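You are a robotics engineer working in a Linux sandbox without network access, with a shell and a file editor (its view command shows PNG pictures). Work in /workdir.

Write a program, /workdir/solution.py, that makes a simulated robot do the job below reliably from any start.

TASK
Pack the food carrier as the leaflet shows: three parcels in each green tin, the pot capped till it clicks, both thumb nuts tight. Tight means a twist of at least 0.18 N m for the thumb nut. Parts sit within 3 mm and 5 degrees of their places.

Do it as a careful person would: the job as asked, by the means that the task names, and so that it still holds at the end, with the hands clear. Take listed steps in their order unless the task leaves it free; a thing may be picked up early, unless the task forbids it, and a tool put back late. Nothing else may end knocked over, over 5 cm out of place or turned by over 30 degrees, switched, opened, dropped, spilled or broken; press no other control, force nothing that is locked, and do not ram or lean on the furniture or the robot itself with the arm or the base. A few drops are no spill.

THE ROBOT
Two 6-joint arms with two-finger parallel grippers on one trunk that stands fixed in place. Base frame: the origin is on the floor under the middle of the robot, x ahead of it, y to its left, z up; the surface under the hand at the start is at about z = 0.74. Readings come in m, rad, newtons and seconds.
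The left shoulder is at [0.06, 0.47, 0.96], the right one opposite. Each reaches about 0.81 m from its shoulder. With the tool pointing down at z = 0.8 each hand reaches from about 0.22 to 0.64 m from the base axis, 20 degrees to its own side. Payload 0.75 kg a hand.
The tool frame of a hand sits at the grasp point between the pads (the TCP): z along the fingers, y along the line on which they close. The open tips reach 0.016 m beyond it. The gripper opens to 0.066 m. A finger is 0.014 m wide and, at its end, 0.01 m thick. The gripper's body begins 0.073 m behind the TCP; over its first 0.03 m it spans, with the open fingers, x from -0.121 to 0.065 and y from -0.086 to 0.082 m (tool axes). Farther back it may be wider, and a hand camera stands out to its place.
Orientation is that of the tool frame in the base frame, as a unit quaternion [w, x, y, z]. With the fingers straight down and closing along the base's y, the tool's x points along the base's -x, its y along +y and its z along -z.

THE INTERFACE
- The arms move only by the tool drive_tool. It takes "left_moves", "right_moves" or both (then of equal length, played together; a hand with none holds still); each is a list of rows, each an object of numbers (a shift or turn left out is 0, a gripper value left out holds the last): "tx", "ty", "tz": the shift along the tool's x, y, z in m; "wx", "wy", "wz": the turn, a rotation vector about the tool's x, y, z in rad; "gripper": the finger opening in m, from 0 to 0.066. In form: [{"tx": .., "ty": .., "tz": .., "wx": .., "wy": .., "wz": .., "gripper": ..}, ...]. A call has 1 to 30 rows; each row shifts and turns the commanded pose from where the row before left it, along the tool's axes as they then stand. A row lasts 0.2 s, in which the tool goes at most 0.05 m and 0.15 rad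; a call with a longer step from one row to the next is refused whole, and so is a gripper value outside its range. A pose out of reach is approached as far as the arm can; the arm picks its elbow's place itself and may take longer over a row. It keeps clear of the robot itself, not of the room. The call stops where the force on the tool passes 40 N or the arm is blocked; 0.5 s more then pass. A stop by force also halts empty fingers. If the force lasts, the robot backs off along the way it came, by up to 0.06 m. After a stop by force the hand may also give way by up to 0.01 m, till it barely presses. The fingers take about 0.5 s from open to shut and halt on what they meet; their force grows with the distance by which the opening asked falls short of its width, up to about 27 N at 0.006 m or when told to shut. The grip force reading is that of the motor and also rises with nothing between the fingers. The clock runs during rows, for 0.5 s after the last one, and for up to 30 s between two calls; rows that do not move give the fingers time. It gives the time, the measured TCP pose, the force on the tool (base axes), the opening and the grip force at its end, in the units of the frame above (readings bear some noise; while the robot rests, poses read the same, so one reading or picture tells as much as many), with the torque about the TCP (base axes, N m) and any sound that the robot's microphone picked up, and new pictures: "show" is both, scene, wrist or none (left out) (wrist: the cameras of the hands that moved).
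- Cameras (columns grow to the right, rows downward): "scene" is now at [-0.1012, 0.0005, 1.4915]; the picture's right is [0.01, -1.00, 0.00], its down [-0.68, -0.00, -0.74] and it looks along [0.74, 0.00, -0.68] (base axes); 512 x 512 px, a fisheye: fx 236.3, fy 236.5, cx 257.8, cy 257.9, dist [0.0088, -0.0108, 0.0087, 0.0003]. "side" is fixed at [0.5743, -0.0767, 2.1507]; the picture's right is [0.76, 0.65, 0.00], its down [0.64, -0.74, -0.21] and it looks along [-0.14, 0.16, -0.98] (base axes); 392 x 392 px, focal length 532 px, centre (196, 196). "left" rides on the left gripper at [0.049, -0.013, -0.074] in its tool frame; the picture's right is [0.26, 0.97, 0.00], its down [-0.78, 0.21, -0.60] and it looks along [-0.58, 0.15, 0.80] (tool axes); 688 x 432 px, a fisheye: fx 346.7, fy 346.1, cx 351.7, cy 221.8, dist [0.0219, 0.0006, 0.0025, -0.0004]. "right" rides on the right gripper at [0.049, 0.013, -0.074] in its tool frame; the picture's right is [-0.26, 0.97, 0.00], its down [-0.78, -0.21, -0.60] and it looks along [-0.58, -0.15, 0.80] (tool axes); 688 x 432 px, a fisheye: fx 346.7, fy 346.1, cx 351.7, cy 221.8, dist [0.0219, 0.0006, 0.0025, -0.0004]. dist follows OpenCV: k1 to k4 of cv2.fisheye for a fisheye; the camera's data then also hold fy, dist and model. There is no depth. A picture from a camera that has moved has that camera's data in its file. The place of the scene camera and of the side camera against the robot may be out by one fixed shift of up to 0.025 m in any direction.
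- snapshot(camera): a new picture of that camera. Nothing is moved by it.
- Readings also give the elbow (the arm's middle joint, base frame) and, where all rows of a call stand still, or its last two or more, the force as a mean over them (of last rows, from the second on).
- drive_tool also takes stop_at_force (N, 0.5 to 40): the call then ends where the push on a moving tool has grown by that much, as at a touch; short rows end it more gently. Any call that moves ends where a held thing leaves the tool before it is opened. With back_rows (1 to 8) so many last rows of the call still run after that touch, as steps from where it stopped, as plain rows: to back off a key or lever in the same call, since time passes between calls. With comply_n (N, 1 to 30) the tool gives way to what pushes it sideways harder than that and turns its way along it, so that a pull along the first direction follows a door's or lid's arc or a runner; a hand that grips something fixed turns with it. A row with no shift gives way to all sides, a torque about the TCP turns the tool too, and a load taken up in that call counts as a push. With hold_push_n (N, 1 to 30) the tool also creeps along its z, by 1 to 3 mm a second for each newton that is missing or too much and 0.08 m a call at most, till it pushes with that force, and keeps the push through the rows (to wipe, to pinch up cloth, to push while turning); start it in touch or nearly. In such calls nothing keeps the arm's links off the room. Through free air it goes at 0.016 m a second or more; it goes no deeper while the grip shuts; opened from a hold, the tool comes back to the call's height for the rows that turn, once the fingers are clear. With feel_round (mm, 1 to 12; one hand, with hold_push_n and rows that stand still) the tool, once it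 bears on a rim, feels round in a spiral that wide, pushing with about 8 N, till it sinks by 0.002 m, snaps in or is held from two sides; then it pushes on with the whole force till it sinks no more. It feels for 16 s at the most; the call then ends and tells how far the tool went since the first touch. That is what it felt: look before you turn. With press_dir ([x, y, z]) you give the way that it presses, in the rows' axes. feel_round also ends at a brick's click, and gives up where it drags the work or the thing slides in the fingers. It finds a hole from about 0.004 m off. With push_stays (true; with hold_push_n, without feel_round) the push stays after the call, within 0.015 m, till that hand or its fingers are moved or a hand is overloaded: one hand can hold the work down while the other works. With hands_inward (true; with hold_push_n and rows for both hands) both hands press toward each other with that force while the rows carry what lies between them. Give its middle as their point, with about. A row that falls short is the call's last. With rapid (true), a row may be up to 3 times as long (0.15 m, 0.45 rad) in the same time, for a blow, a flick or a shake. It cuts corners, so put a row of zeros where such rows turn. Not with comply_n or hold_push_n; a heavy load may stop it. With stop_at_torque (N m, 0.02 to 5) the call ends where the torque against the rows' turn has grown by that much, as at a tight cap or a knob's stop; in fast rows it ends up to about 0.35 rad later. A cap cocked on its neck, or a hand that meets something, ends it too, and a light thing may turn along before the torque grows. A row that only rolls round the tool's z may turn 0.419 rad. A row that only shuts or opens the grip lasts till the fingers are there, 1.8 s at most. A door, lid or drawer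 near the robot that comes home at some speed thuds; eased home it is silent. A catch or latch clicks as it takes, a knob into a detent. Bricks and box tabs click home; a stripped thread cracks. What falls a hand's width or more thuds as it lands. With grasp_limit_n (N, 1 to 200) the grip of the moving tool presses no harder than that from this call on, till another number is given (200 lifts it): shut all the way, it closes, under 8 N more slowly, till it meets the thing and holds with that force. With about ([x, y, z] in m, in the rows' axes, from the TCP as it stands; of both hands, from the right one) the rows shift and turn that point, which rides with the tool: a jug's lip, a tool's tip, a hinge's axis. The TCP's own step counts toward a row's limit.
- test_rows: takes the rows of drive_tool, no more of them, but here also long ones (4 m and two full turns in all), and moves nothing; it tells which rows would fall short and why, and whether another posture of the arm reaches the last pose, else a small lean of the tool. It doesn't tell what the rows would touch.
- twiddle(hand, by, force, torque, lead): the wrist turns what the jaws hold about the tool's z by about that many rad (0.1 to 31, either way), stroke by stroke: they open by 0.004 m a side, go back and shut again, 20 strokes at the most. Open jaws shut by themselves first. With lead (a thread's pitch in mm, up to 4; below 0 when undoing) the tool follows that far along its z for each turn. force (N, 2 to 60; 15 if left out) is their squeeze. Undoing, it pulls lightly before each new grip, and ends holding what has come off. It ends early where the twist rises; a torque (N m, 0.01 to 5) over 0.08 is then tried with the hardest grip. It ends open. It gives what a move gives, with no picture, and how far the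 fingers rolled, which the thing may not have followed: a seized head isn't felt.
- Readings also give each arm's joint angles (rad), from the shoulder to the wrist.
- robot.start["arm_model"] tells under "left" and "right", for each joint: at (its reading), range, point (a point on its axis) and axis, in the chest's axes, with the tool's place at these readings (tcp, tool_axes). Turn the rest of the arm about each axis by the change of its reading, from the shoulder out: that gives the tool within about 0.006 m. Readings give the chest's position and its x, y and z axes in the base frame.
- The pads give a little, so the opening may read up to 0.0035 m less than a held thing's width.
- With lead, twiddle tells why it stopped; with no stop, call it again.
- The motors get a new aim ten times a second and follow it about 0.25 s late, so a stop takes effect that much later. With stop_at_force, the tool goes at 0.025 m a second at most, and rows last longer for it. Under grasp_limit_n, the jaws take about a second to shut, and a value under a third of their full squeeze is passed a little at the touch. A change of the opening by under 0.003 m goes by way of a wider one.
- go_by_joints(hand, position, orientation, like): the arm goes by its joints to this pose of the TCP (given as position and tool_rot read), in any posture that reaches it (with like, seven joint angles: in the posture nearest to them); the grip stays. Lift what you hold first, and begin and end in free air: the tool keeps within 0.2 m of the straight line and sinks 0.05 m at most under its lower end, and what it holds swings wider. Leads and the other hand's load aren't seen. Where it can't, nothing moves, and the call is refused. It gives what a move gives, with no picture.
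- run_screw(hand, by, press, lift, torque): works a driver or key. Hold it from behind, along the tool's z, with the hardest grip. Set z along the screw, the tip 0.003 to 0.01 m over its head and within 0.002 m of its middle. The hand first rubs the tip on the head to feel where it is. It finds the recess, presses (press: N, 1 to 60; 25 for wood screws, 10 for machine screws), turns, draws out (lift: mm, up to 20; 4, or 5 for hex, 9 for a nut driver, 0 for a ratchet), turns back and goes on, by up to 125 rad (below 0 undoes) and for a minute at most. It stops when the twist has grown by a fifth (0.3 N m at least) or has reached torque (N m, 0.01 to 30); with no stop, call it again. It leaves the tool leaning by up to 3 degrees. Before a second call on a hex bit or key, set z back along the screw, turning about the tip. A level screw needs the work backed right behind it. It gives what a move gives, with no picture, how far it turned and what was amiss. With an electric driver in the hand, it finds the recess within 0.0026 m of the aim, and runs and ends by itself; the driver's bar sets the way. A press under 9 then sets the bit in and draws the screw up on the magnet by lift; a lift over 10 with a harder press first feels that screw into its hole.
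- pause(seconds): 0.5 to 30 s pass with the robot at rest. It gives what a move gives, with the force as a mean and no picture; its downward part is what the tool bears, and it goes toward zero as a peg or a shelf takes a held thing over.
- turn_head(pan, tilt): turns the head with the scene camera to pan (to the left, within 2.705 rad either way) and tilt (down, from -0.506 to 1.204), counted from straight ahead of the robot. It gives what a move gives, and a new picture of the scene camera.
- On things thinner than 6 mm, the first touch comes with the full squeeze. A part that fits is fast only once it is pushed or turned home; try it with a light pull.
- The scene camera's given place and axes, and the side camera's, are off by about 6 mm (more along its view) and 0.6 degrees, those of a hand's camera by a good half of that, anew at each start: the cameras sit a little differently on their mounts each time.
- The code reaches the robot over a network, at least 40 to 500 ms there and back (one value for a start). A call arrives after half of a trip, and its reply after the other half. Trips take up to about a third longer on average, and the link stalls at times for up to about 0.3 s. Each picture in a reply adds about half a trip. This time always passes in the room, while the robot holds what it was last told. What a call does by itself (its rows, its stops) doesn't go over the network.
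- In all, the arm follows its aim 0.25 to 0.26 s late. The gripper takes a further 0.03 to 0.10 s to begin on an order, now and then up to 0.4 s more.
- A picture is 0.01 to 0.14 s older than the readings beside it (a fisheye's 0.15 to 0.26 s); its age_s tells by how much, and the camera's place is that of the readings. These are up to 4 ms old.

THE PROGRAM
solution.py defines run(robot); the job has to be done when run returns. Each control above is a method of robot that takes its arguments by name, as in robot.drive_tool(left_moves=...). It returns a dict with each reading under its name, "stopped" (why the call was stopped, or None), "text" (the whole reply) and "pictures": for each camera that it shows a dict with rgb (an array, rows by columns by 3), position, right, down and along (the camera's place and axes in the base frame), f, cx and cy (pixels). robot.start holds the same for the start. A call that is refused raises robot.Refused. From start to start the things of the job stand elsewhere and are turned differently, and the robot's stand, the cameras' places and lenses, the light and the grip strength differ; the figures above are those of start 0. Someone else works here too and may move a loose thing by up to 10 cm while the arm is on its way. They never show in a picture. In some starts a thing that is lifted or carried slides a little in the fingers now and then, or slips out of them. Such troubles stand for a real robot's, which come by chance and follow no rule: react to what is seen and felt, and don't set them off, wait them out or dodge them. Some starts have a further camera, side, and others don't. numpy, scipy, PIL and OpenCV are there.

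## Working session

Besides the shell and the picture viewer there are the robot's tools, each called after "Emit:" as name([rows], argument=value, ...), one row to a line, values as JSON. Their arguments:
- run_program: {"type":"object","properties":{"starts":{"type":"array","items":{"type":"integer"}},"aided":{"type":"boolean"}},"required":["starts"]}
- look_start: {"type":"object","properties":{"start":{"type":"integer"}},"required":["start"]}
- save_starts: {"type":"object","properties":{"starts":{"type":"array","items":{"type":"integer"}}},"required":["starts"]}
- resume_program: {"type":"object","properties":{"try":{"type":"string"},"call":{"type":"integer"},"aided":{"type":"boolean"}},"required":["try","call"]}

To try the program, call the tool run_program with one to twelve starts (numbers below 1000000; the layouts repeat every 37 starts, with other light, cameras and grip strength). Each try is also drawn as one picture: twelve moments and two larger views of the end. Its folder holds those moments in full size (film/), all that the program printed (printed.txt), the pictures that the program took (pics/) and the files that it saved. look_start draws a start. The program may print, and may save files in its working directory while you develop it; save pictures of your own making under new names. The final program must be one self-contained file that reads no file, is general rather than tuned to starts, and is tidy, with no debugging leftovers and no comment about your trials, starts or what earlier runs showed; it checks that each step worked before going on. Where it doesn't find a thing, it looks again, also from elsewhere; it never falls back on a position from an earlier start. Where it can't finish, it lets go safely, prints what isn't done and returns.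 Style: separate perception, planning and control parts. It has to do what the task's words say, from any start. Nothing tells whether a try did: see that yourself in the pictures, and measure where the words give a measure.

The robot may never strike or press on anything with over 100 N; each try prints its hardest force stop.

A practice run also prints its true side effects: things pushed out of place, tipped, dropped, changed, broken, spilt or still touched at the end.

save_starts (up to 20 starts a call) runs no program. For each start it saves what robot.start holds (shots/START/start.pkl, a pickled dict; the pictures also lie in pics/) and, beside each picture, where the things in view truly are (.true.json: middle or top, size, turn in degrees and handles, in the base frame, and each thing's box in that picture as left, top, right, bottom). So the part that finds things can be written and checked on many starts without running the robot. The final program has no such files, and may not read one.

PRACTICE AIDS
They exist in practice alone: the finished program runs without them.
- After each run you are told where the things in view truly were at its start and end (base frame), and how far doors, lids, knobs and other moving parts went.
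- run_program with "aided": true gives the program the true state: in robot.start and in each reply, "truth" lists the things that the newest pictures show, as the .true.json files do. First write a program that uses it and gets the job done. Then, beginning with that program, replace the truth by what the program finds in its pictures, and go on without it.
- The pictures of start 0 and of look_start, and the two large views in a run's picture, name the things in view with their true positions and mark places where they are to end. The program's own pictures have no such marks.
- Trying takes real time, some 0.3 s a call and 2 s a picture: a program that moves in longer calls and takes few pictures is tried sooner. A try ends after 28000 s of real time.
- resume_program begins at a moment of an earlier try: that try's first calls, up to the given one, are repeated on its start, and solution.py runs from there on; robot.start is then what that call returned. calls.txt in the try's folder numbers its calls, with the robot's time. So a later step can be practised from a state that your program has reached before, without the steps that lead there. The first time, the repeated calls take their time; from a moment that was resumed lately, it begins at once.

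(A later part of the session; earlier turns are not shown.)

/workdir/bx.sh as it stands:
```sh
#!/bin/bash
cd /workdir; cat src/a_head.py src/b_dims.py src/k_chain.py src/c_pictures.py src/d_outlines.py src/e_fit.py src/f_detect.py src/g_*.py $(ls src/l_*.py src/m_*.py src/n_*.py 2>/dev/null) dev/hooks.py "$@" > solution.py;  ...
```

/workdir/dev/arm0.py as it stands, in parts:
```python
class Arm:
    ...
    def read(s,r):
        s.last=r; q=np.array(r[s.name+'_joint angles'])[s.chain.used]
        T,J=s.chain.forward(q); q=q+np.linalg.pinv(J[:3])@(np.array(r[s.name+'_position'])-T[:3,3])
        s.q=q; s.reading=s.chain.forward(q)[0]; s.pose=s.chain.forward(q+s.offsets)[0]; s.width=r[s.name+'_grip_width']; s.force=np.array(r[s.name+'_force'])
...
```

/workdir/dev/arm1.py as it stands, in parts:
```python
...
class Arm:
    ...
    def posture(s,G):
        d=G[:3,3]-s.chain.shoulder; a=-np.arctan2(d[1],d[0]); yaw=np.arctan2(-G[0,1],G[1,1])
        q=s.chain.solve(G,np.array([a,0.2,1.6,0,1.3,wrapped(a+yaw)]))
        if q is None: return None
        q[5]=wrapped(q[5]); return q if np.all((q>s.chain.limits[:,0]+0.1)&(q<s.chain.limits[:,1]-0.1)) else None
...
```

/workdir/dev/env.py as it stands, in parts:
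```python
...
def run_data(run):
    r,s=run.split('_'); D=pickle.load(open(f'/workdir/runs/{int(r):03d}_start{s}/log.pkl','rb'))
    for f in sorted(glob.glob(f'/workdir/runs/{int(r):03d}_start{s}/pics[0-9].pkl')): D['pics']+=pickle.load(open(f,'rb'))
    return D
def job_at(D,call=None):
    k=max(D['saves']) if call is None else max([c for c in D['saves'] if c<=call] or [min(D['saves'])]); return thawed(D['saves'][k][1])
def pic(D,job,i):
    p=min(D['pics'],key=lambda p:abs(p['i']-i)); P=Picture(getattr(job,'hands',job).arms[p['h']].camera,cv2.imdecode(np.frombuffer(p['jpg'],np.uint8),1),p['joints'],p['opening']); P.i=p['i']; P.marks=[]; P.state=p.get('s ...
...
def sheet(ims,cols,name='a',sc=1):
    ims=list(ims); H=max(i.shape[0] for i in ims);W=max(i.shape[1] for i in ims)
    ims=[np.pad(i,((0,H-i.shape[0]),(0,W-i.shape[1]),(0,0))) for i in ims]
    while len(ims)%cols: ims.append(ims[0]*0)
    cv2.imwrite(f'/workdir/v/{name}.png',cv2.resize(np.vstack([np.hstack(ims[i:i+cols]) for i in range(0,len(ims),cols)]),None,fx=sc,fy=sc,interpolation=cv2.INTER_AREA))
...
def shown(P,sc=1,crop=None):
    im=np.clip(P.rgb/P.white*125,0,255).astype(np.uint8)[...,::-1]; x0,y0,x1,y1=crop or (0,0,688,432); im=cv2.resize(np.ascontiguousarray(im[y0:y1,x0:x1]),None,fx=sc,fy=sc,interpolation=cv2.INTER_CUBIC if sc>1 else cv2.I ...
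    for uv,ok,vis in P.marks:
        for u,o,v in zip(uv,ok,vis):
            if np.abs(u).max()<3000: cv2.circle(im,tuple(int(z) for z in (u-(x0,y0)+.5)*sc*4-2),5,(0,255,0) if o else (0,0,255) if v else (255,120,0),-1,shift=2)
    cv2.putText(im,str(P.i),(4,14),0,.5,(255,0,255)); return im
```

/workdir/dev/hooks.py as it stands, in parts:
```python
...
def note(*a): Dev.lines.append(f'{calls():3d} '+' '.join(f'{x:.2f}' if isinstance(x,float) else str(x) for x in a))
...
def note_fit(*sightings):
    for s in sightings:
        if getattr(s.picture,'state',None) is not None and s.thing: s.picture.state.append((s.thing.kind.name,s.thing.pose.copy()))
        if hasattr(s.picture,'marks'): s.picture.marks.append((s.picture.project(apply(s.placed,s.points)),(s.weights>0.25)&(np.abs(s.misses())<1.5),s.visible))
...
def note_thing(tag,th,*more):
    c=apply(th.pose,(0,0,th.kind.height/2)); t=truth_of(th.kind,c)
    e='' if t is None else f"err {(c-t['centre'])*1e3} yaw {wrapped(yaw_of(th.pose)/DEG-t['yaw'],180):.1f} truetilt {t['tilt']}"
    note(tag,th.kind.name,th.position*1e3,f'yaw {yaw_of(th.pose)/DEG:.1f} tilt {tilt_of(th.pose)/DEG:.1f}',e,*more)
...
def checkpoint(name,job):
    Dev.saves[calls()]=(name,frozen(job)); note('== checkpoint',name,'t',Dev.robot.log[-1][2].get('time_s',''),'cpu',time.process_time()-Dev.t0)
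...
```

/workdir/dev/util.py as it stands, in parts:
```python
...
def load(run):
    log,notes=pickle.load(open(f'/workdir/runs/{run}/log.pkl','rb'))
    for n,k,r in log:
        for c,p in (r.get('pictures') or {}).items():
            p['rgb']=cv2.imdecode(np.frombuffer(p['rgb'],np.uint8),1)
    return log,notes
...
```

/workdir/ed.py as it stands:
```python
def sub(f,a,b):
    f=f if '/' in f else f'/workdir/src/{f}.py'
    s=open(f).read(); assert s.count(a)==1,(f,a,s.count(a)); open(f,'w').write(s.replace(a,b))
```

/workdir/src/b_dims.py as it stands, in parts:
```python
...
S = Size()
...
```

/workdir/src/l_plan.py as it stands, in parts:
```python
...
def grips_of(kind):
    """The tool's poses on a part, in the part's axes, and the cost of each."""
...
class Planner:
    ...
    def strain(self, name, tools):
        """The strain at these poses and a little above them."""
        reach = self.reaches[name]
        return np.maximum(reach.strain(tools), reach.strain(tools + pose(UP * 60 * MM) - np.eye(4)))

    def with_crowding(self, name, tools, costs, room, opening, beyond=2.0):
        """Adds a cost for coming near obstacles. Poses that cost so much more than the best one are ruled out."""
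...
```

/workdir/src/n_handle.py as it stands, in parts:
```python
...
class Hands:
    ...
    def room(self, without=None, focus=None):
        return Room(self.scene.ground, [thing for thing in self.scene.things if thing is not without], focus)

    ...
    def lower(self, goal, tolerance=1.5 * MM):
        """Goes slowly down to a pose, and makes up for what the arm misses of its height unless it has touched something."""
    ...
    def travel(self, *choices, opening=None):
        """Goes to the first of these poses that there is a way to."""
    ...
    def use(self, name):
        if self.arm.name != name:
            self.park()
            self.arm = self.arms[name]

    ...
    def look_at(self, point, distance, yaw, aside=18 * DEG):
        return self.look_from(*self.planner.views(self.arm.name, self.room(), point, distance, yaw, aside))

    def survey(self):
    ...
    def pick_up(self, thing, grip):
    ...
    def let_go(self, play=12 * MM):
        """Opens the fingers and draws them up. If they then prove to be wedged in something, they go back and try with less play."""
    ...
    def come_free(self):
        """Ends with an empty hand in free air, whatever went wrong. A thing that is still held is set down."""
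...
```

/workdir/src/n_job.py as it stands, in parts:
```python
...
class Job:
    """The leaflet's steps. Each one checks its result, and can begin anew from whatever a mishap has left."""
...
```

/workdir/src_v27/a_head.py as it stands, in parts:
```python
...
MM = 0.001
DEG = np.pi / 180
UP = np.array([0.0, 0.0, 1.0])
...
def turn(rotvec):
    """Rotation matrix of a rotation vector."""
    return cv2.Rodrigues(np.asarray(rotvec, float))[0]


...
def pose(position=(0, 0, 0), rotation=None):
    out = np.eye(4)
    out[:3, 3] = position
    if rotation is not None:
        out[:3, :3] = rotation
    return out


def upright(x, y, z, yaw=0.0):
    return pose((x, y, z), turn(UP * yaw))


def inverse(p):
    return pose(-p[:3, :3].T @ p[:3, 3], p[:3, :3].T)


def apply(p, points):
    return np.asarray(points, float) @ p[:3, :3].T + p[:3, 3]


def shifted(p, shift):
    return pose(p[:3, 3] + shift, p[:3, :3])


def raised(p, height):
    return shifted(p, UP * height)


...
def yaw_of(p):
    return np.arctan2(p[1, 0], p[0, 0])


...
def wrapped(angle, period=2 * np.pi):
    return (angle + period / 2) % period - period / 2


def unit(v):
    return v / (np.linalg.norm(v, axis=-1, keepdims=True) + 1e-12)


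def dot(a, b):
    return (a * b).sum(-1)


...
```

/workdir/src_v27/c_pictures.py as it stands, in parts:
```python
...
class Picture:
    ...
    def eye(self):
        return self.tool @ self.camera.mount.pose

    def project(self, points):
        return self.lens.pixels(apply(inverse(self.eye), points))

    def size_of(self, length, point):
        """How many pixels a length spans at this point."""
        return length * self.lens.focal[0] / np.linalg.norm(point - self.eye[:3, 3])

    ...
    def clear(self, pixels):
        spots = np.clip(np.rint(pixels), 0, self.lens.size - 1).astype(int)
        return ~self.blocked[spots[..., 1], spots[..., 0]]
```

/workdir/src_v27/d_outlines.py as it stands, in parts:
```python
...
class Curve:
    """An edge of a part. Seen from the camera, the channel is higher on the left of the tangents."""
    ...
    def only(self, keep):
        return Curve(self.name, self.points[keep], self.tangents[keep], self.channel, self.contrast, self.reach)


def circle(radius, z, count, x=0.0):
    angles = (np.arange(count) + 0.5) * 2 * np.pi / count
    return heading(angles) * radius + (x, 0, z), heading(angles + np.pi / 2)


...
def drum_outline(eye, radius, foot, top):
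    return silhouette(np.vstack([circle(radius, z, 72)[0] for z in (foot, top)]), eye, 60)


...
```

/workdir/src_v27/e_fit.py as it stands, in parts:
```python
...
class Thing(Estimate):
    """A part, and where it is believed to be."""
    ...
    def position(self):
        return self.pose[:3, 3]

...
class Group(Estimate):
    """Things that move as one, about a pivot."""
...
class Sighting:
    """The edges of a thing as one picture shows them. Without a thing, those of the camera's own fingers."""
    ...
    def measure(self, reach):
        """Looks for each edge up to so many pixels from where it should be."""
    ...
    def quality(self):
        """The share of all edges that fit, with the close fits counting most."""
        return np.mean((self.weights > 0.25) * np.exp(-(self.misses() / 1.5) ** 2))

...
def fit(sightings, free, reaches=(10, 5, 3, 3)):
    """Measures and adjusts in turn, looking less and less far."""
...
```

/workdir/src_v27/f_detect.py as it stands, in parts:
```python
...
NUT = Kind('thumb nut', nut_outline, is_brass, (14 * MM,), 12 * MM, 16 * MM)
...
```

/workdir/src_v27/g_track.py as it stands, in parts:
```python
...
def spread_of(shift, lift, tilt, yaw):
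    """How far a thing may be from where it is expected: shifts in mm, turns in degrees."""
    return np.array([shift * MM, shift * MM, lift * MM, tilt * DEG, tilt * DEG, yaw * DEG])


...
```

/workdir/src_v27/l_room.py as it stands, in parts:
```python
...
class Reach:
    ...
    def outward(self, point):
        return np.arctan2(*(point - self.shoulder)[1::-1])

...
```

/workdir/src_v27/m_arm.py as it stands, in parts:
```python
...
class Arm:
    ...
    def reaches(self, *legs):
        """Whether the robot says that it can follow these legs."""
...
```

```bash
cd /workdir && cat > dev/tipnut.py <<'E'

def lay_nut(job,thing,away):
    h=job.hands; grips,costs=grips_of(NUT); room=h.room(thing,thing.position); best=[]
    for name,reach in h.planner.reaches.items():
        ok=np.abs(np.arccos(-grips[:,2,2].clip(-1,1))-45*DEG)<0.01
        G=grips[ok]; picks=h.planner.with_crowding(name,thing.pose@G,h.planner.strain(name,thing.pose@G),room,0.042)
        for k in np.argsort(picks)[:4]:
            T=thing.pose@G[k]; c=thing.position+UP*8*MM
            for yaw in np.arange(0,360,30)*DEG:
                Rm=turn(UP*yaw)@turn(-unit(np.cross(-UP,T[:3,2]))*np.pi/2)
                goal=pose(c+UP*7*MM,Rm)@shifted(thing.pose,-c)
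                cost=picks[k]+h.planner.with_crowding(name,(goal@G[k])[None],h.planner.strain(name,(goal@G[k])[None]),room,0.042)[0]
                best.append((cost,name,G[k],goal))
    cost,name,grip,goal=min(best,key=lambda b:b[0]); note('lay',cost,name)
    h.use(name); h.pick_up(thing,grip); h.travel(raised(goal@h.grip,30*MM)); h.lower(goal@h.grip); h.let_go()
def body(robot):
    job=Job(robot); h=job.hands; h.survey(); checkpoint('surveyed',job)
    for thing in [t for t in job.scene.loose if t.kind is NUT]:
        try:
            p=thing.position.copy(); lay_nut(job,thing,1); thing.pose=upright(*p); checkpoint('laid',job)
            o=h.reach.outward(p)
            for d,y in ((0.3,0),(0.3,80),(0.2,-80),(0.15,0),(0.15,70),(0.15,-70)):
                h.look_at(p,d,o+y*DEG); note_thing('lying',thing)
        except Trouble as t: note('TROUBLE',t); h.come_free()
    checkpoint('end',job)
E
./bx.sh dev/tipnut.py; sleep 120; cat /tmp/l1 /tmp/l2
```

```text
Traceback (most recent call last):
  File "/workdir/dev/layouts.py", line 2, in <module>
    exec(open('/workdir/dev/env.py').read())
    ~~~~^^^^^^^^^^^^^^^^^^^^^^^^^^^^^^^^^^^^
  File "<string>", line 6, in <module>
  File "src/a_head.py", line 12, in <module>
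    from scipy.signal import fftconvolve
AttributeError: module 'platform' has no attribute 'machine' (consider renaming '/workdir/dev/platform.py' since it has the same name as the standard library module named 'platform' and prevents importing that standard library module)
Traceback (most recent call last):
  File "/workdir/dev/layouts.py", line 2, in <module>
    exec(open('/workdir/dev/env.py').read())
    ~~~~^^^^^^^^^^^^^^^^^^^^^^^^^^^^^^^^^^^^
  File "<string>", line 6, in <module>
  File "src/a_head.py", line 12, in <module>
    from scipy.signal import fftconvolve
AttributeError: module 'platform' has no attribute 'machine' (consider renaming '/workdir/dev/platform.py' since it has the same name as the standard library module named 'platform' and prevents importing that standard library module)
```

Emit:
run_program(starts=[211,212], aided=true)

```text
start 211: the program ran to its end; ended at 279 s after 125 calls; force stops 0; side effects: none; picture: runs/029_start211/film.png
truly, at the start (base frame, m): carrier frame middle [0.297, 0.254, 0.809], turned -81.0 degrees; ribbed tin middle [0.265, 0.47, 0.759], turned -81.0 degrees; steamed leaf parcel middle [0.228, 0.006, 0.753], turned -81.0 degrees; steamed leaf parcel middle [0.287, 0.013, 0.753], turned -88.0 degrees; steamed leaf parcel middle [0.45, -0.125, 0.749], turned -172.0 degrees; ribbed tin middle [0.521, 0.507, 0.759], turned -83.0 degrees; steamed leaf parcel middle [0.238, -0.087, 0.753], turned -87.0 degrees; steamed leaf parcel middle [0.349, 0.014, 0.753], turned 121.0 degrees; steamed leaf parcel middle [0.333, -0.086, 0.753], turned -25.0 degrees; sauce tin middle [0.464, 0.245, 0.759], turned -90.0 degrees; chilli paste pot middle [0.388, -0.211, 0.753], turned -97.0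 degrees; carrier lid middle [0.486, 0.025, 0.762], turned -90.0 degrees; pot cap middle [0.408, -0.3, 0.745], turned 118.0 degrees; thumb nut middle [0.307, 0.107, 0.748], turned 88.0 degrees; thumb nut middle [0.471, -0.201, 0.748], turned 53.0 degrees; parcel tray middle [0.292, -0.034, 0.745], turned -84.0 degrees
truly, at the end (base frame, m): carrier frame middle [0.297, 0.254, 0.809], turned -81.0 degrees; ribbed tin middle [0.265, 0.47, 0.759], turned -81.0 degrees; steamed leaf parcel middle [0.228, 0.006, 0.753], turned -81.0 degrees; steamed leaf parcel middle [0.287, 0.013, 0.753], turned -88.0 degrees; steamed leaf parcel middle [0.45, -0.125, 0.749], turned -172.0 degrees; ribbed tin middle [0.521, 0.507, 0.759], turned -83.0 degrees; steamed leaf parcel middle [0.238, -0.087, 0.753], turned -87.0 degrees; steamed leaf parcel middle [0.349, 0.014, 0.753], turned 121.0 degrees; steamed leaf parcel middle [0.333, -0.086, 0.753], turned -25.0 degrees; sauce tin middle [0.464, 0.245, 0.759], turned -90.0 degrees; chilli paste pot middle [0.388, -0.211, 0.753], turned -97.0 degrees; carrier lid middle [0.486, 0.025, 0.762], turned -90.0 degrees; pot cap middle [0.408, -0.3, 0.745], turned 118.0 degrees; thumb nut middle [0.335, 0.106, 0.748], turned -71.0 degrees; thumb nut middle [0.471, -0.198, 0.752], turned -133.0 degrees; press leg middle [0.454, -0.425, 0.79], turned -90.0 degrees

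start 212: the program ran to its end; ended at 233 s after 118 calls; force stops 0; side effects: none; picture: runs/029_start212/film.png
truly, at the start (base frame, m): carrier frame middle [0.387, 0.209, 0.809], turned -82.0 degrees; ribbed tin middle [0.376, 0.455, 0.759], turned -92.0 degrees; steamed leaf parcel middle [0.32, -0.01, 0.753], turned -83.0 degrees; steamed leaf parcel middle [0.379, -0.006, 0.753], turned -90.0 degrees; steamed leaf parcel middle [0.439, -0.003, 0.753], turned -84.0 degrees; ribbed tin middle [0.596, 0.465, 0.759], turned 132.0 degrees; steamed leaf parcel middle [0.362, -0.106, 0.753], turned 177.0 degrees; steamed leaf parcel middle [0.447, -0.111, 0.753], turned 102.0 degrees; steamed leaf parcel middle [0.531, -0.317, 0.749], turned -85.0 degrees; sauce tin middle [0.561, 0.211, 0.759], turned -87.0 degrees; chilli paste pot middle [0.317, -0.226, 0.753], turned -71.0 degrees; carrier lid middle [0.571, -0.023, 0.762], turned -89.0 degrees; pot cap middle [0.412, -0.215, 0.745], turned -119.0 degrees; thumb nut middle [0.494, -0.249, 0.748], turned 86.0 degrees; thumb nut middle [0.639, -0.253, 0.748], turned -18.0 degrees; parcel tray middle [0.382, -0.053, 0.745], turned -86.0 degrees
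truly, at the end (base frame, m): carrier frame middle [0.387, 0.209, 0.809], turned -82.0 degrees; ribbed tin middle [0.376, 0.455, 0.759], turned -92.0 degrees; steamed leaf parcel middle [0.32, -0.01, 0.753], turned -83.0 degrees; steamed leaf parcel middle [0.379, -0.006, 0.753], turned -90.0 degrees; steamed leaf parcel middle [0.439, -0.003, 0.753], turned -84.0 degrees; ribbed tin middle [0.596, 0.465, 0.759], turned 132.0 degrees; steamed leaf parcel middle [0.362, -0.106, 0.753], turned 177.0 degrees; steamed leaf parcel middle [0.447, -0.111, 0.753], turned 102.0 degrees; steamed leaf parcel middle [0.531, -0.317, 0.749], turned -85.0 degrees; sauce tin middle [0.561, 0.211, 0.759], turned -87.0 degrees; chilli paste pot middle [0.317, -0.226, 0.753], turned -71.0 degrees; carrier lid middle [0.571, -0.023, 0.762], turned -89.0 degrees; pot cap middle [0.412, -0.215, 0.745], turned -119.0 degrees; thumb nut middle [0.494, -0.247, 0.752], turned 38.0 degrees; thumb nut middle [0.639, -0.252, 0.752], turned 167.0 degrees; press leg middle [0.554, -0.475, 0.79], turned -90.0 degrees
```

```bash
cd /workdir && mv dev/platform.py dev/map_body.py; export OMP_NUM_THREADS=1 OPENBLAS_NUM_THREADS=1; (python3 dev/layouts.py $(seq 0 2 36) > /tmp/l1 2>&1 &  python3 dev/layouts.py $(seq 1 2 36) > /tmp/l2 2>&1 &) ; grep -h "lying\|TROUBLE\|lay" runs/029*/notes.txt | cut -c1-130 | awk 'NR%4==1'; cat > /tmp/n.py <<'E'
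exec(open('/workdir/dev/env.py').read())
ims=[]
for run in ('29_211','29_212'):
    D=run_data(run); job=job_at(D)
    for l in open(f'/workdir/runs/0{run[:2]}_start{run[3:]}/notes.txt'):
        if ' lying ' in l:
            i=int(l.split()[0]); P=pic(D,job,i); c=np.array(l.split('[')[1].split(']')[0].split(),float)*MM+UP*0.012
            u=P.project(c); r=int(P.size_of(28*MM,c)); x,y=int(np.clip(u[0]-r,0,688-2*r)),int(np.clip(u[1]-r,0,432-2*r))
            ims.append(cv2.resize(shown(P,200/(2*r),(x,y,x+2*r,y+2*r)),(200,200)))
sheet(ims[6:],6)
E
python3 /tmp/n.py
```

```text
 46 lay 9.55 left
 79 lying thumb nut [304.6 103.6 740. ] yaw 0.0 tilt 0.0 err [-30.4  -2.4   0. ] yaw 71.0 truetilt 180
108 lying thumb nut [ 466.4 -205.6  740. ] yaw 0.0 tilt 0.0 err [-4.6 -7.6 -4. ] yaw -47.0 truetilt 90
121 lying thumb nut [ 466.4 -205.6  740. ] yaw 0.0 tilt 0.0 err [-4.6 -7.6 -4. ] yaw -47.0 truetilt 90
 66 lying thumb nut [ 491.1 -244.3  740. ] yaw 0.0 tilt 0.0 err [-2.9  2.7 -4. ] yaw -38.0 truetilt 90
 80 lying thumb nut [ 491.1 -244.3  740. ] yaw 0.0 tilt 0.0 err [-2.9  2.7 -4. ] yaw -38.0 truetilt 90
107 lying thumb nut [ 635.9 -247.2  740. ] yaw 0.0 tilt 0.0 err [-3.1  4.8 -4. ] yaw 13.0 truetilt 90
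```

View /workdir/v/a.png

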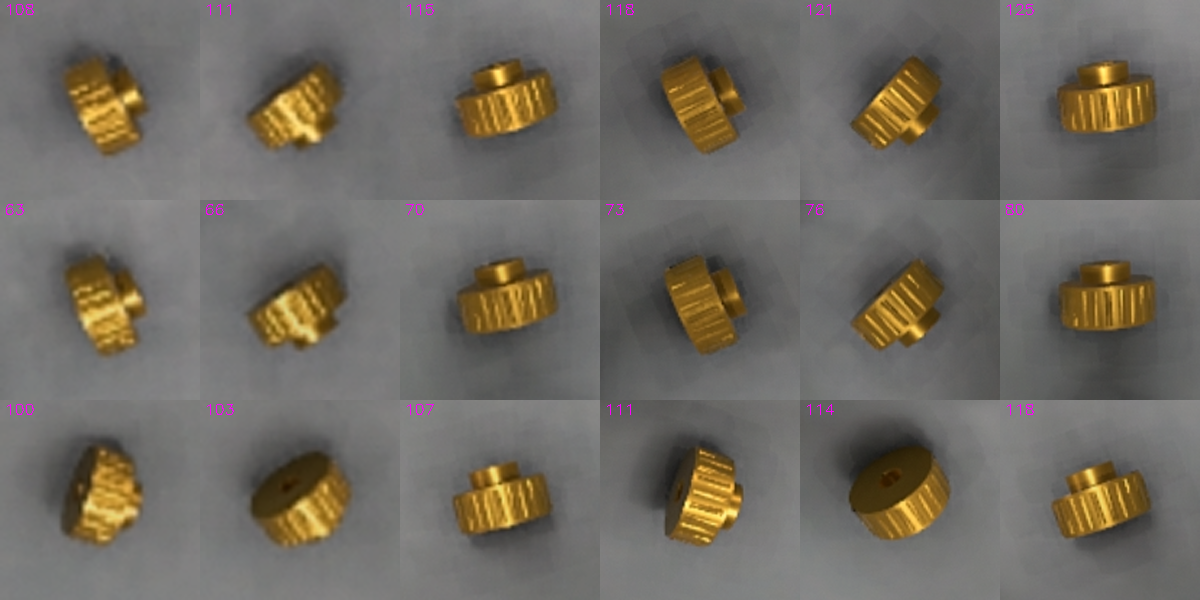

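```bash
cd /workdir && cat > /tmp/n.py <<'E'
exec(open('/workdir/dev/env.py').read())
ims=[]
for run in ('29_211','29_212'):
    D=run_data(run); job=job_at(D)
    for l in open(f'/workdir/runs/0{run[:2]}_start{run[3:]}/notes.txt'):
        if 'truetilt 180' in l or ' seen thumb' in l or ' near thumb' in l:
            i=int(l.split()[0]); P=pic(D,job,i); c=np.array(l.split('[')[1].split(']')[0].split(),float)*MM+UP*0.012
            if '180' in l[-6:]: c+=(0.028,0.001,0)
            u=P.project(c); r=int(P.size_of(28*MM,c)); x,y=int(np.clip(u[0]-r,0,688-2*r)),int(np.clip(u[1]-r,0,432-2*r))
            ims.append(cv2.resize(shown(P,200/(2*r),(x,y,x+2*r,y+2*r)),(200,200)))
sheet(ims[:12],6)
E
python3 /tmp/n.py; grep -h "truetilt" runs/029*/notes.txt | cut -c1-130 | head -3; python3 -c "
import pickle
D=pickle.load(open('/workdir/runs/029_start211/log.pkl','rb'))
print([t for t in D['log'][-1][2]['truth'] if 'nut' in t['name']])" 2>&1 | tail -1
```

```text
 52 seen thumb nut [304.6 103.1 739.9] yaw -25.2 tilt 0.0 err [-2.4 -3.9 -0.1] yaw 66.8 truetilt 0
 54 near thumb nut [304.2 103.1 740. ] yaw -25.4 tilt 0.0 err [-2.8 -3.9 -0. ] yaw 66.6 truetilt 0
 60 held thumb nut [302.2 105.6 771.4] yaw -23.3 tilt 8.8 err [-3.2 -3.5 -1.7] yaw 70.7 truetilt 0
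[{'name': 'thumb nut', 'centre': [0.335, 0.106, 0.748], 'size': [0.026, 0.025, 0.016], 'yaw': -71.0, 'tilt': 180, 'foot_top_z': [0.74, 0.756]}, {'name': 'thumb nut', 'centre': [0.471, -0.198, 0.752], 'size': [0.026, 0.025, 0.016], 'yaw': -133.0, 'tilt': 90, 'foot_top_z': [0.74, 0.765]}]
```

View /workdir/v/a.png

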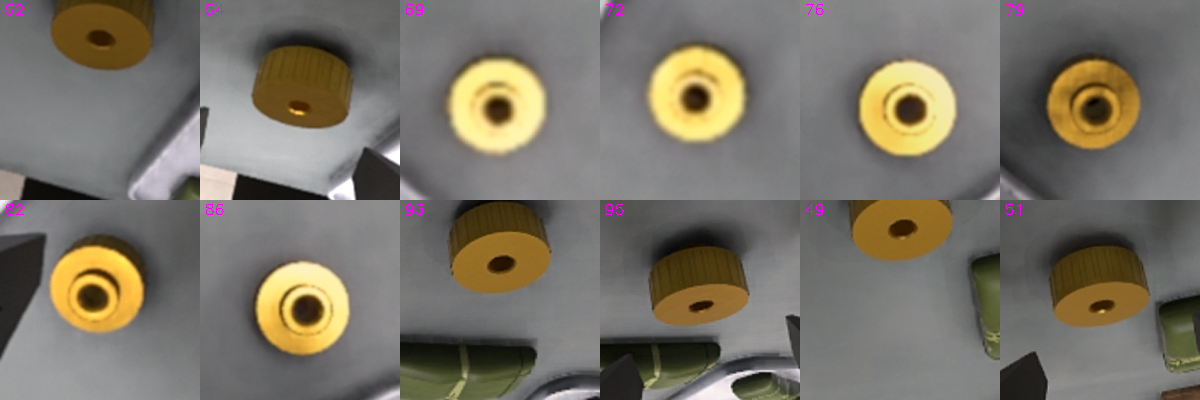

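```bash
cd /workdir && cat /tmp/l1 /tmp/l2; sed -n 62,72p src/d_outlines.py; grep -n "CHANNELS" -A6 src/c_pictures.py | head -20; grep -n "thumb\|nut_\|NUT" src/[c-g]*.py | cut -c1-140
```

```text
0 2s 
2 3s par:PULLr120^30r7D4 lid:l10^41D0
4 1s lid:D9^38
6 3s par:l17!D2 par:PULLr100^25r6D3
8 3s lid:D3^31
10 2s par:r9^35D3 par:PULLr120^45r8D3 thu:r8^30D3
12 2s lid:D4^31
14 2s 
16 2s 
1 3s par:PULLr40^0D4 par:PULLl40^0D6
3 2s par:PULLl60^5D4 thu:r11^40D4
5 2s thu:r9^35D3
7 4s par:l9^30D3 par:PULLr180^0r6D3
9 4s lid:r8^35D2 thu:r19!l9D4
11 3s lid:D8^38 thu:r17!l7D3 thu:r20!l8D3
13 2s par:PULLr100^25r6D3
15 3s par:PULLr160^40r4D0 par:PULLr140^35r6D3 thu:r9^35D3


def rim_curves(eye, radius, z, thickness):
    """The two edges of a rolled navy rim, which the picture's blur widens."""
    outer, inner = flanks(*circle(radius, z, 90), np.hypot(thickness, 0.0035 * np.linalg.norm(eye)), eye)
    return [Curve('rim', *inner, 'navy', 0.12), Curve('rim outside', *outer, 'navy', 0.08, 2.5 * MM)]


def ear_curves(eye, z, rim_r, rim_z):
    curves = []
    for x in (-S.rod_x, S.rod_x):
51:    CHANNELS = {'bright': (1 / 3, 1 / 3, 1 / 3), 'dark': (-1 / 3, -1 / 3, -1 / 3), 'navy': (0, -1, 1), 'not navy': (0, 1, -1),
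52-                'leaf': (0.6, 0.4, -1), 'brass': (0.7, 0.35, -1), 'brassy': (0.7, 0.35, -1), 'red': (1, -1.5, 0.5), 'not blue': (0, 0, -1)}
53-
54-    def __init__(self, camera, rgb, joints, opening):
55-        self.camera, self.lens, self.joints, self.opening = camera, camera.lens, joints, opening
56-        self.wobble = Estimate(pose(), [0.25 * MM] * 3 + [0.05 * DEG] * 3)
57-        self._arm_state = (None, None)
src/d_outlines.py:116:def nut_outline(eye):
src/d_outlines.py:118:    top, (points, tangents) = Curve('top', *circle(S.nut_r, S.nut_z, 48), 'brass', 0.15, 2 * MM), circle(S.bore_r, S.n
src/d_outlines.py:120:    return [Curve('rim', *drum_outline(eye, S.nut_r, S.nut_foot, S.nut_z), 'brassy', 0.2), top.only(flank_shows),
src/f_detect.py:66:NUT = Kind('thumb nut', nut_outline, is_brass, (14 * MM,), 12 * MM, 16 * MM)
src/f_detect.py:69:KINDS = ROUND_PARTS + (PARCEL, POT, CAP, NUT)
src/g_track.py:7:NEEDED = {FRAME: 1, GREEN_TIN: 2, SAUCE_TIN: 1, LID: 1, PARCEL: 6, POT: 1, CAP: 1, NUT: 2}
src/g_track.py:91:            if kind is NUT and flat_distance(point, apply(self.frame.pose, RODS)).min() < 12 * MM:
src/g_track.py:92:                return foot + (NUT_SEAT_Z + NUT_START_Z) / 2
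```

```bash
cd /workdir && grep -n "def drum_outline" -A4 src/d_outlines.py; cat > /tmp/e.py <<'E'
import sys; sys.path.insert(0,'/workdir')
from ed import sub
sub('d_outlines','''def nut_outline(eye):
    """On the near side, the bright top also stands out against the darker flank."""
    top, (points, tangents) = Curve('top', *circle(S.nut_r, S.nut_z, 48), 'brass', 0.15, 2 * MM), circle(S.bore_r, S.nut_z, 16)
    flank_shows = dot(unit(top.points * (1, 1, 0)), unit(eye - top.points)) > 0.2
    return [Curve('rim', *drum_outline(eye, S.nut_r, S.nut_foot, S.nut_z), 'brassy', 0.2), top.only(flank_shows),
            Curve('bore', points, -tangents, 'bright', 0.2, 2 * MM)]
''','''def in_line_with_drum(points, eye, radius, foot, top):
    """Whether the lines of sight through these points pass through a small upright cylinder."""
    x, y, z = np.moveaxis(points[:, None] + unit(points - eye)[:, None] * np.arange(-25, 26)[:, None] * MM, -1, 0)
    return ((np.hypot(x, y) < radius) & (z > foot) & (z < top)).any(1)


def nut_outline(eye):
    """A knurled disc on a narrow hub. On the near side, the bright top also stands out against the darker flank."""
    disc, hub = (S.nut_r, S.nut_foot, S.nut_z), (S.hub_r, S.hub_foot, S.nut_foot)
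    rims = [Curve('rim', *drum_outline(eye, *drum), 'brassy', 0.2) for drum in (disc, hub)]
    curves = [rim.only(~in_line_with_drum(rim.points, eye, *other)) for rim, other in zip(rims, (hub, disc))]
    facing = unit(eye - UP * S.nut_foot)[2]
    if abs(facing) > 0.3:
        points, tangents = circle(S.bore_r, S.nut_z if facing > 0 else S.hub_foot, 16)
        curves.append(Curve('bore', points, -np.sign(facing) * tangents, 'bright', 0.2, 2 * MM))
    top = Curve('top', *circle(S.nut_r, S.nut_z, 48), 'brass', 0.15, 2 * MM)
    return curves + [top.only((facing > 0.3) & (dot(unit(top.points * (1, 1, 0)), unit(eye - top.points)) > 0.2))]
''')
sub('a_head' if 0 else 'b_dims','''    bore_r''','''    hub_r: float = 6.7 * MM
    hub_foot: float = -1.5 * MM
    bore_r''')
sub('g_track','''class Scene:
''','''def posture(tilt, height):
    """The pose of a nut that is tilted so far, with its middle at this height over the origin."""
    return pose(UP * height, turn((0, tilt, 0))) @ pose(-NUT_MIDDLE)


NUT_MIDDLE = UP * NUT.height / 2
STANDING, LEANING, LYING, OVERTURNED = (posture(tilt * DEG, height * MM) for tilt, height in ((0, 8), (38, 10.5), (90, 12.5), (180, 7)))


def is_toppled(thing):
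    return thing.pose[2, 2] < np.cos(20 * DEG)


def fallen_nut(pictures, spot):
    """The nut at this spot on the ground, in the posture that fits the pictures best, and how well it does."""
    best = (0.0, None)
    for rest, yaws in ((STANDING, 1), (OVERTURNED, 1), (LEANING, 12), (LYING, 12)):
        for yaw in np.arange(yaws) * 2 * np.pi / yaws:
            nut, qualities = Thing(NUT, upright(*spot, yaw) @ rest), []
            for picture in pictures:
                group = Group([nut], apply(nut.pose, NUT_MIDDLE), spread_of(5, 0.5, 0.2, 15))
                sighting = Sighting(picture, nut, group=group)
                fit([sighting], [group], (16, 8, 4, 3, 3))
                qualities.append(sighting.quality())
            TRIALS.append((np.mean(qualities), np.arccos(rest[2, 2]) / DEG, yaw_of(nut.pose @ inverse(rest)) / DEG, qualities))  #dev
            best = max(best, (np.mean(qualities), nut), key=lambda entry: entry[0])
    return best


TRIALS = []  #dev


class Scene:
''')
E
python3 /tmp/e.py; cat > /tmp/n.py <<'E'
exec(open('/workdir/dev/env.py').read())
np.set_printoptions(precision=2)
cases=[]
for run in ('29_211','29_212'):
    D=run_data(run); job=job_at(D)
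    for l in open(f'/workdir/runs/0{run[:2]}_start{run[3:]}/notes.txt'):
        if ' lying ' in l or ' seen thumb' in l or ' near thumb' in l:
            i=int(l.split()[0]); P=pic(D,job,i); c=np.array(l.split('[')[1].split(']')[0].split(),float)*MM
            if '180' in l[-6:]: c+=(0.028,0.001,0)
            cases.append((P,c,l.split()[-1]))
if __name__=='prog' and len(sys.argv)==1:
  ims=[]
  for P,c,t in cases:
    TRIALS.clear(); t0=time.time(); q,nut=fallen_nut([P],c)
    best={}
    for a in sorted(TRIALS,key=lambda a:a[0]): best[round(a[1])]=a
    way=apply(nut.pose,NUT_MIDDLE)-P.eye[:3,3]
    print(P.i,t,'view %.0f'%(np.arccos(-unit(way)[2])/DEG),' '.join(f'{k}:{best[k][0]:.2f}' for k in sorted(best)),'yaw %.0f'%best[90][2],'second90 %.2f'%max(a[0] for a in TRIALS if round(a[1])==90 and abs(wrapped((a[2]-best[90][2])*DEG))>1),'%.1fs'%(time.time()-t0))
    s=Sighting(P,nut); s.measure(3); note_fit(s); m=apply(nut.pose,NUT_MIDDLE)
    u=P.project(m); r=int(P.size_of(22*MM,m)); x,y=int(np.clip(u[0]-r,0,688-2*r)),int(np.clip(u[1]-r,0,432-2*r))
    ims.append(cv2.resize(shown(P,170/(2*r),(x,y,x+2*r,y+2*r)),(170,170)))
  sheet(ims,8)
E
export OMP_NUM_THREADS=1 OPENBLAS_NUM_THREADS=1; python3 /tmp/n.py
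```

```text
112:def drum_outline(eye, radius, foot, top):
113-    return silhouette(np.vstack([circle(radius, z, 72)[0] for z in (foot, top)]), eye, 60)
114-
115-
116-def nut_outline(eye):
52 0 view 46 0:0.61 38:0.26 90:0.21 180:0.42 yaw 147 second90 0.20 2.4s
54 0 view 60 0:0.54 38:0.35 90:0.29 180:0.43 yaw -107 second90 0.28 1.7s
69 180 view 13 0:0.61 38:0.70 90:0.62 180:0.68 yaw -32 second90 0.57 1.6s
72 180 view 13 0:0.84 38:0.68 90:0.59 180:0.81 yaw -1 second90 0.59 1.9s
76 180 view 9 0:0.81 38:0.64 90:0.53 180:0.30 yaw 52 second90 0.48 1.6s
79 180 view 18 0:0.50 38:0.38 90:0.49 180:0.51 yaw -152 second90 0.36 1.6s
82 180 view 26 0:0.66 38:0.50 90:0.45 180:0.68 yaw 33 second90 0.45 1.9s
86 180 view 12 0:0.77 38:0.50 90:0.58 180:0.77 yaw 117 second90 0.46 2.1s
93 0 view 50 0:0.83 38:0.39 90:0.36 180:0.59 yaw 169 second90 0.26 2.2s
95 0 view 64 0:0.78 38:0.37 90:0.35 180:0.40 yaw -178 second90 0.30 2.5s
108 90 view 14 0:0.35 38:0.41 90:0.84 180:0.37 yaw -42 second90 0.48 2.5s
111 90 view 9 0:0.28 38:0.38 90:0.74 180:0.37 yaw -44 second90 0.47 2.0s
115 90 view 9 0:0.39 38:0.38 90:0.78 180:0.36 yaw -43 second90 0.46 2.2s
118 90 view 15 0:0.32 38:0.26 90:0.77 180:0.37 yaw -42 second90 0.32 1.9s
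121 90 view 10 0:0.30 38:0.34 90:0.76 180:0.29 yaw -44 second90 0.35 2.1s
125 90 view 10 0:0.28 38:0.33 90:0.81 180:0.33 yaw -44 second90 0.41 2.0s
49 0 view 45 0:0.53 38:0.24 90:0.35 180:0.28 yaw -91 second90 0.30 1.7s
51 0 view 61 0:0.84 38:0.26 90:0.33 180:0.44 yaw 171 second90 0.31 1.7s
63 90 view 14 0:0.37 38:0.36 90:0.85 180:0.44 yaw -51 second90 0.52 1.8s
66 90 view 9 0:0.42 38:0.39 90:0.72 180:0.39 yaw -51 second90 0.46 1.7s
70 90 view 9 0:0.31 38:0.38 90:0.81 180:0.29 yaw -52 second90 0.48 2.0s
73 90 view 9 0:0.34 38:0.31 90:0.63 180:0.29 yaw -50 second90 0.34 1.9s
76 90 view 10 0:0.36 38:0.34 90:0.68 180:0.32 yaw -51 second90 0.40 2.2s
80 90 view 9 0:0.28 38:0.34 90:0.77 180:0.26 yaw -52 second90 0.40 2.1s
84 0 view 46 0:0.63 38:0.22 90:0.34 180:0.41 yaw 70 second90 0.18 2.1s
86 0 view 60 0:0.84 38:0.36 90:0.31 180:0.53 yaw 19 second90 0.30 2.4s
100 90 view 29 0:0.28 38:0.50 90:0.80 180:0.45 yaw -102 second90 0.57 2.0s
103 90 view 29 0:0.49 38:0.68 90:0.61 180:0.55 yaw -104 second90 0.61 2.3s
107 90 view 4 0:0.38 38:0.36 90:0.73 180:0.38 yaw -102 second90 0.45 2.8s
111 90 view 29 0:0.33 38:0.40 90:0.70 180:0.41 yaw -104 second90 0.42 2.7s
114 90 view 36 0:0.30 38:0.46 90:0.48 180:0.39 yaw 77 second90 0.44 3.0s
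118 90 view 5 0:0.30 38:0.31 90:0.68 180:0.34 yaw -102 second90 0.33 2.5s
```

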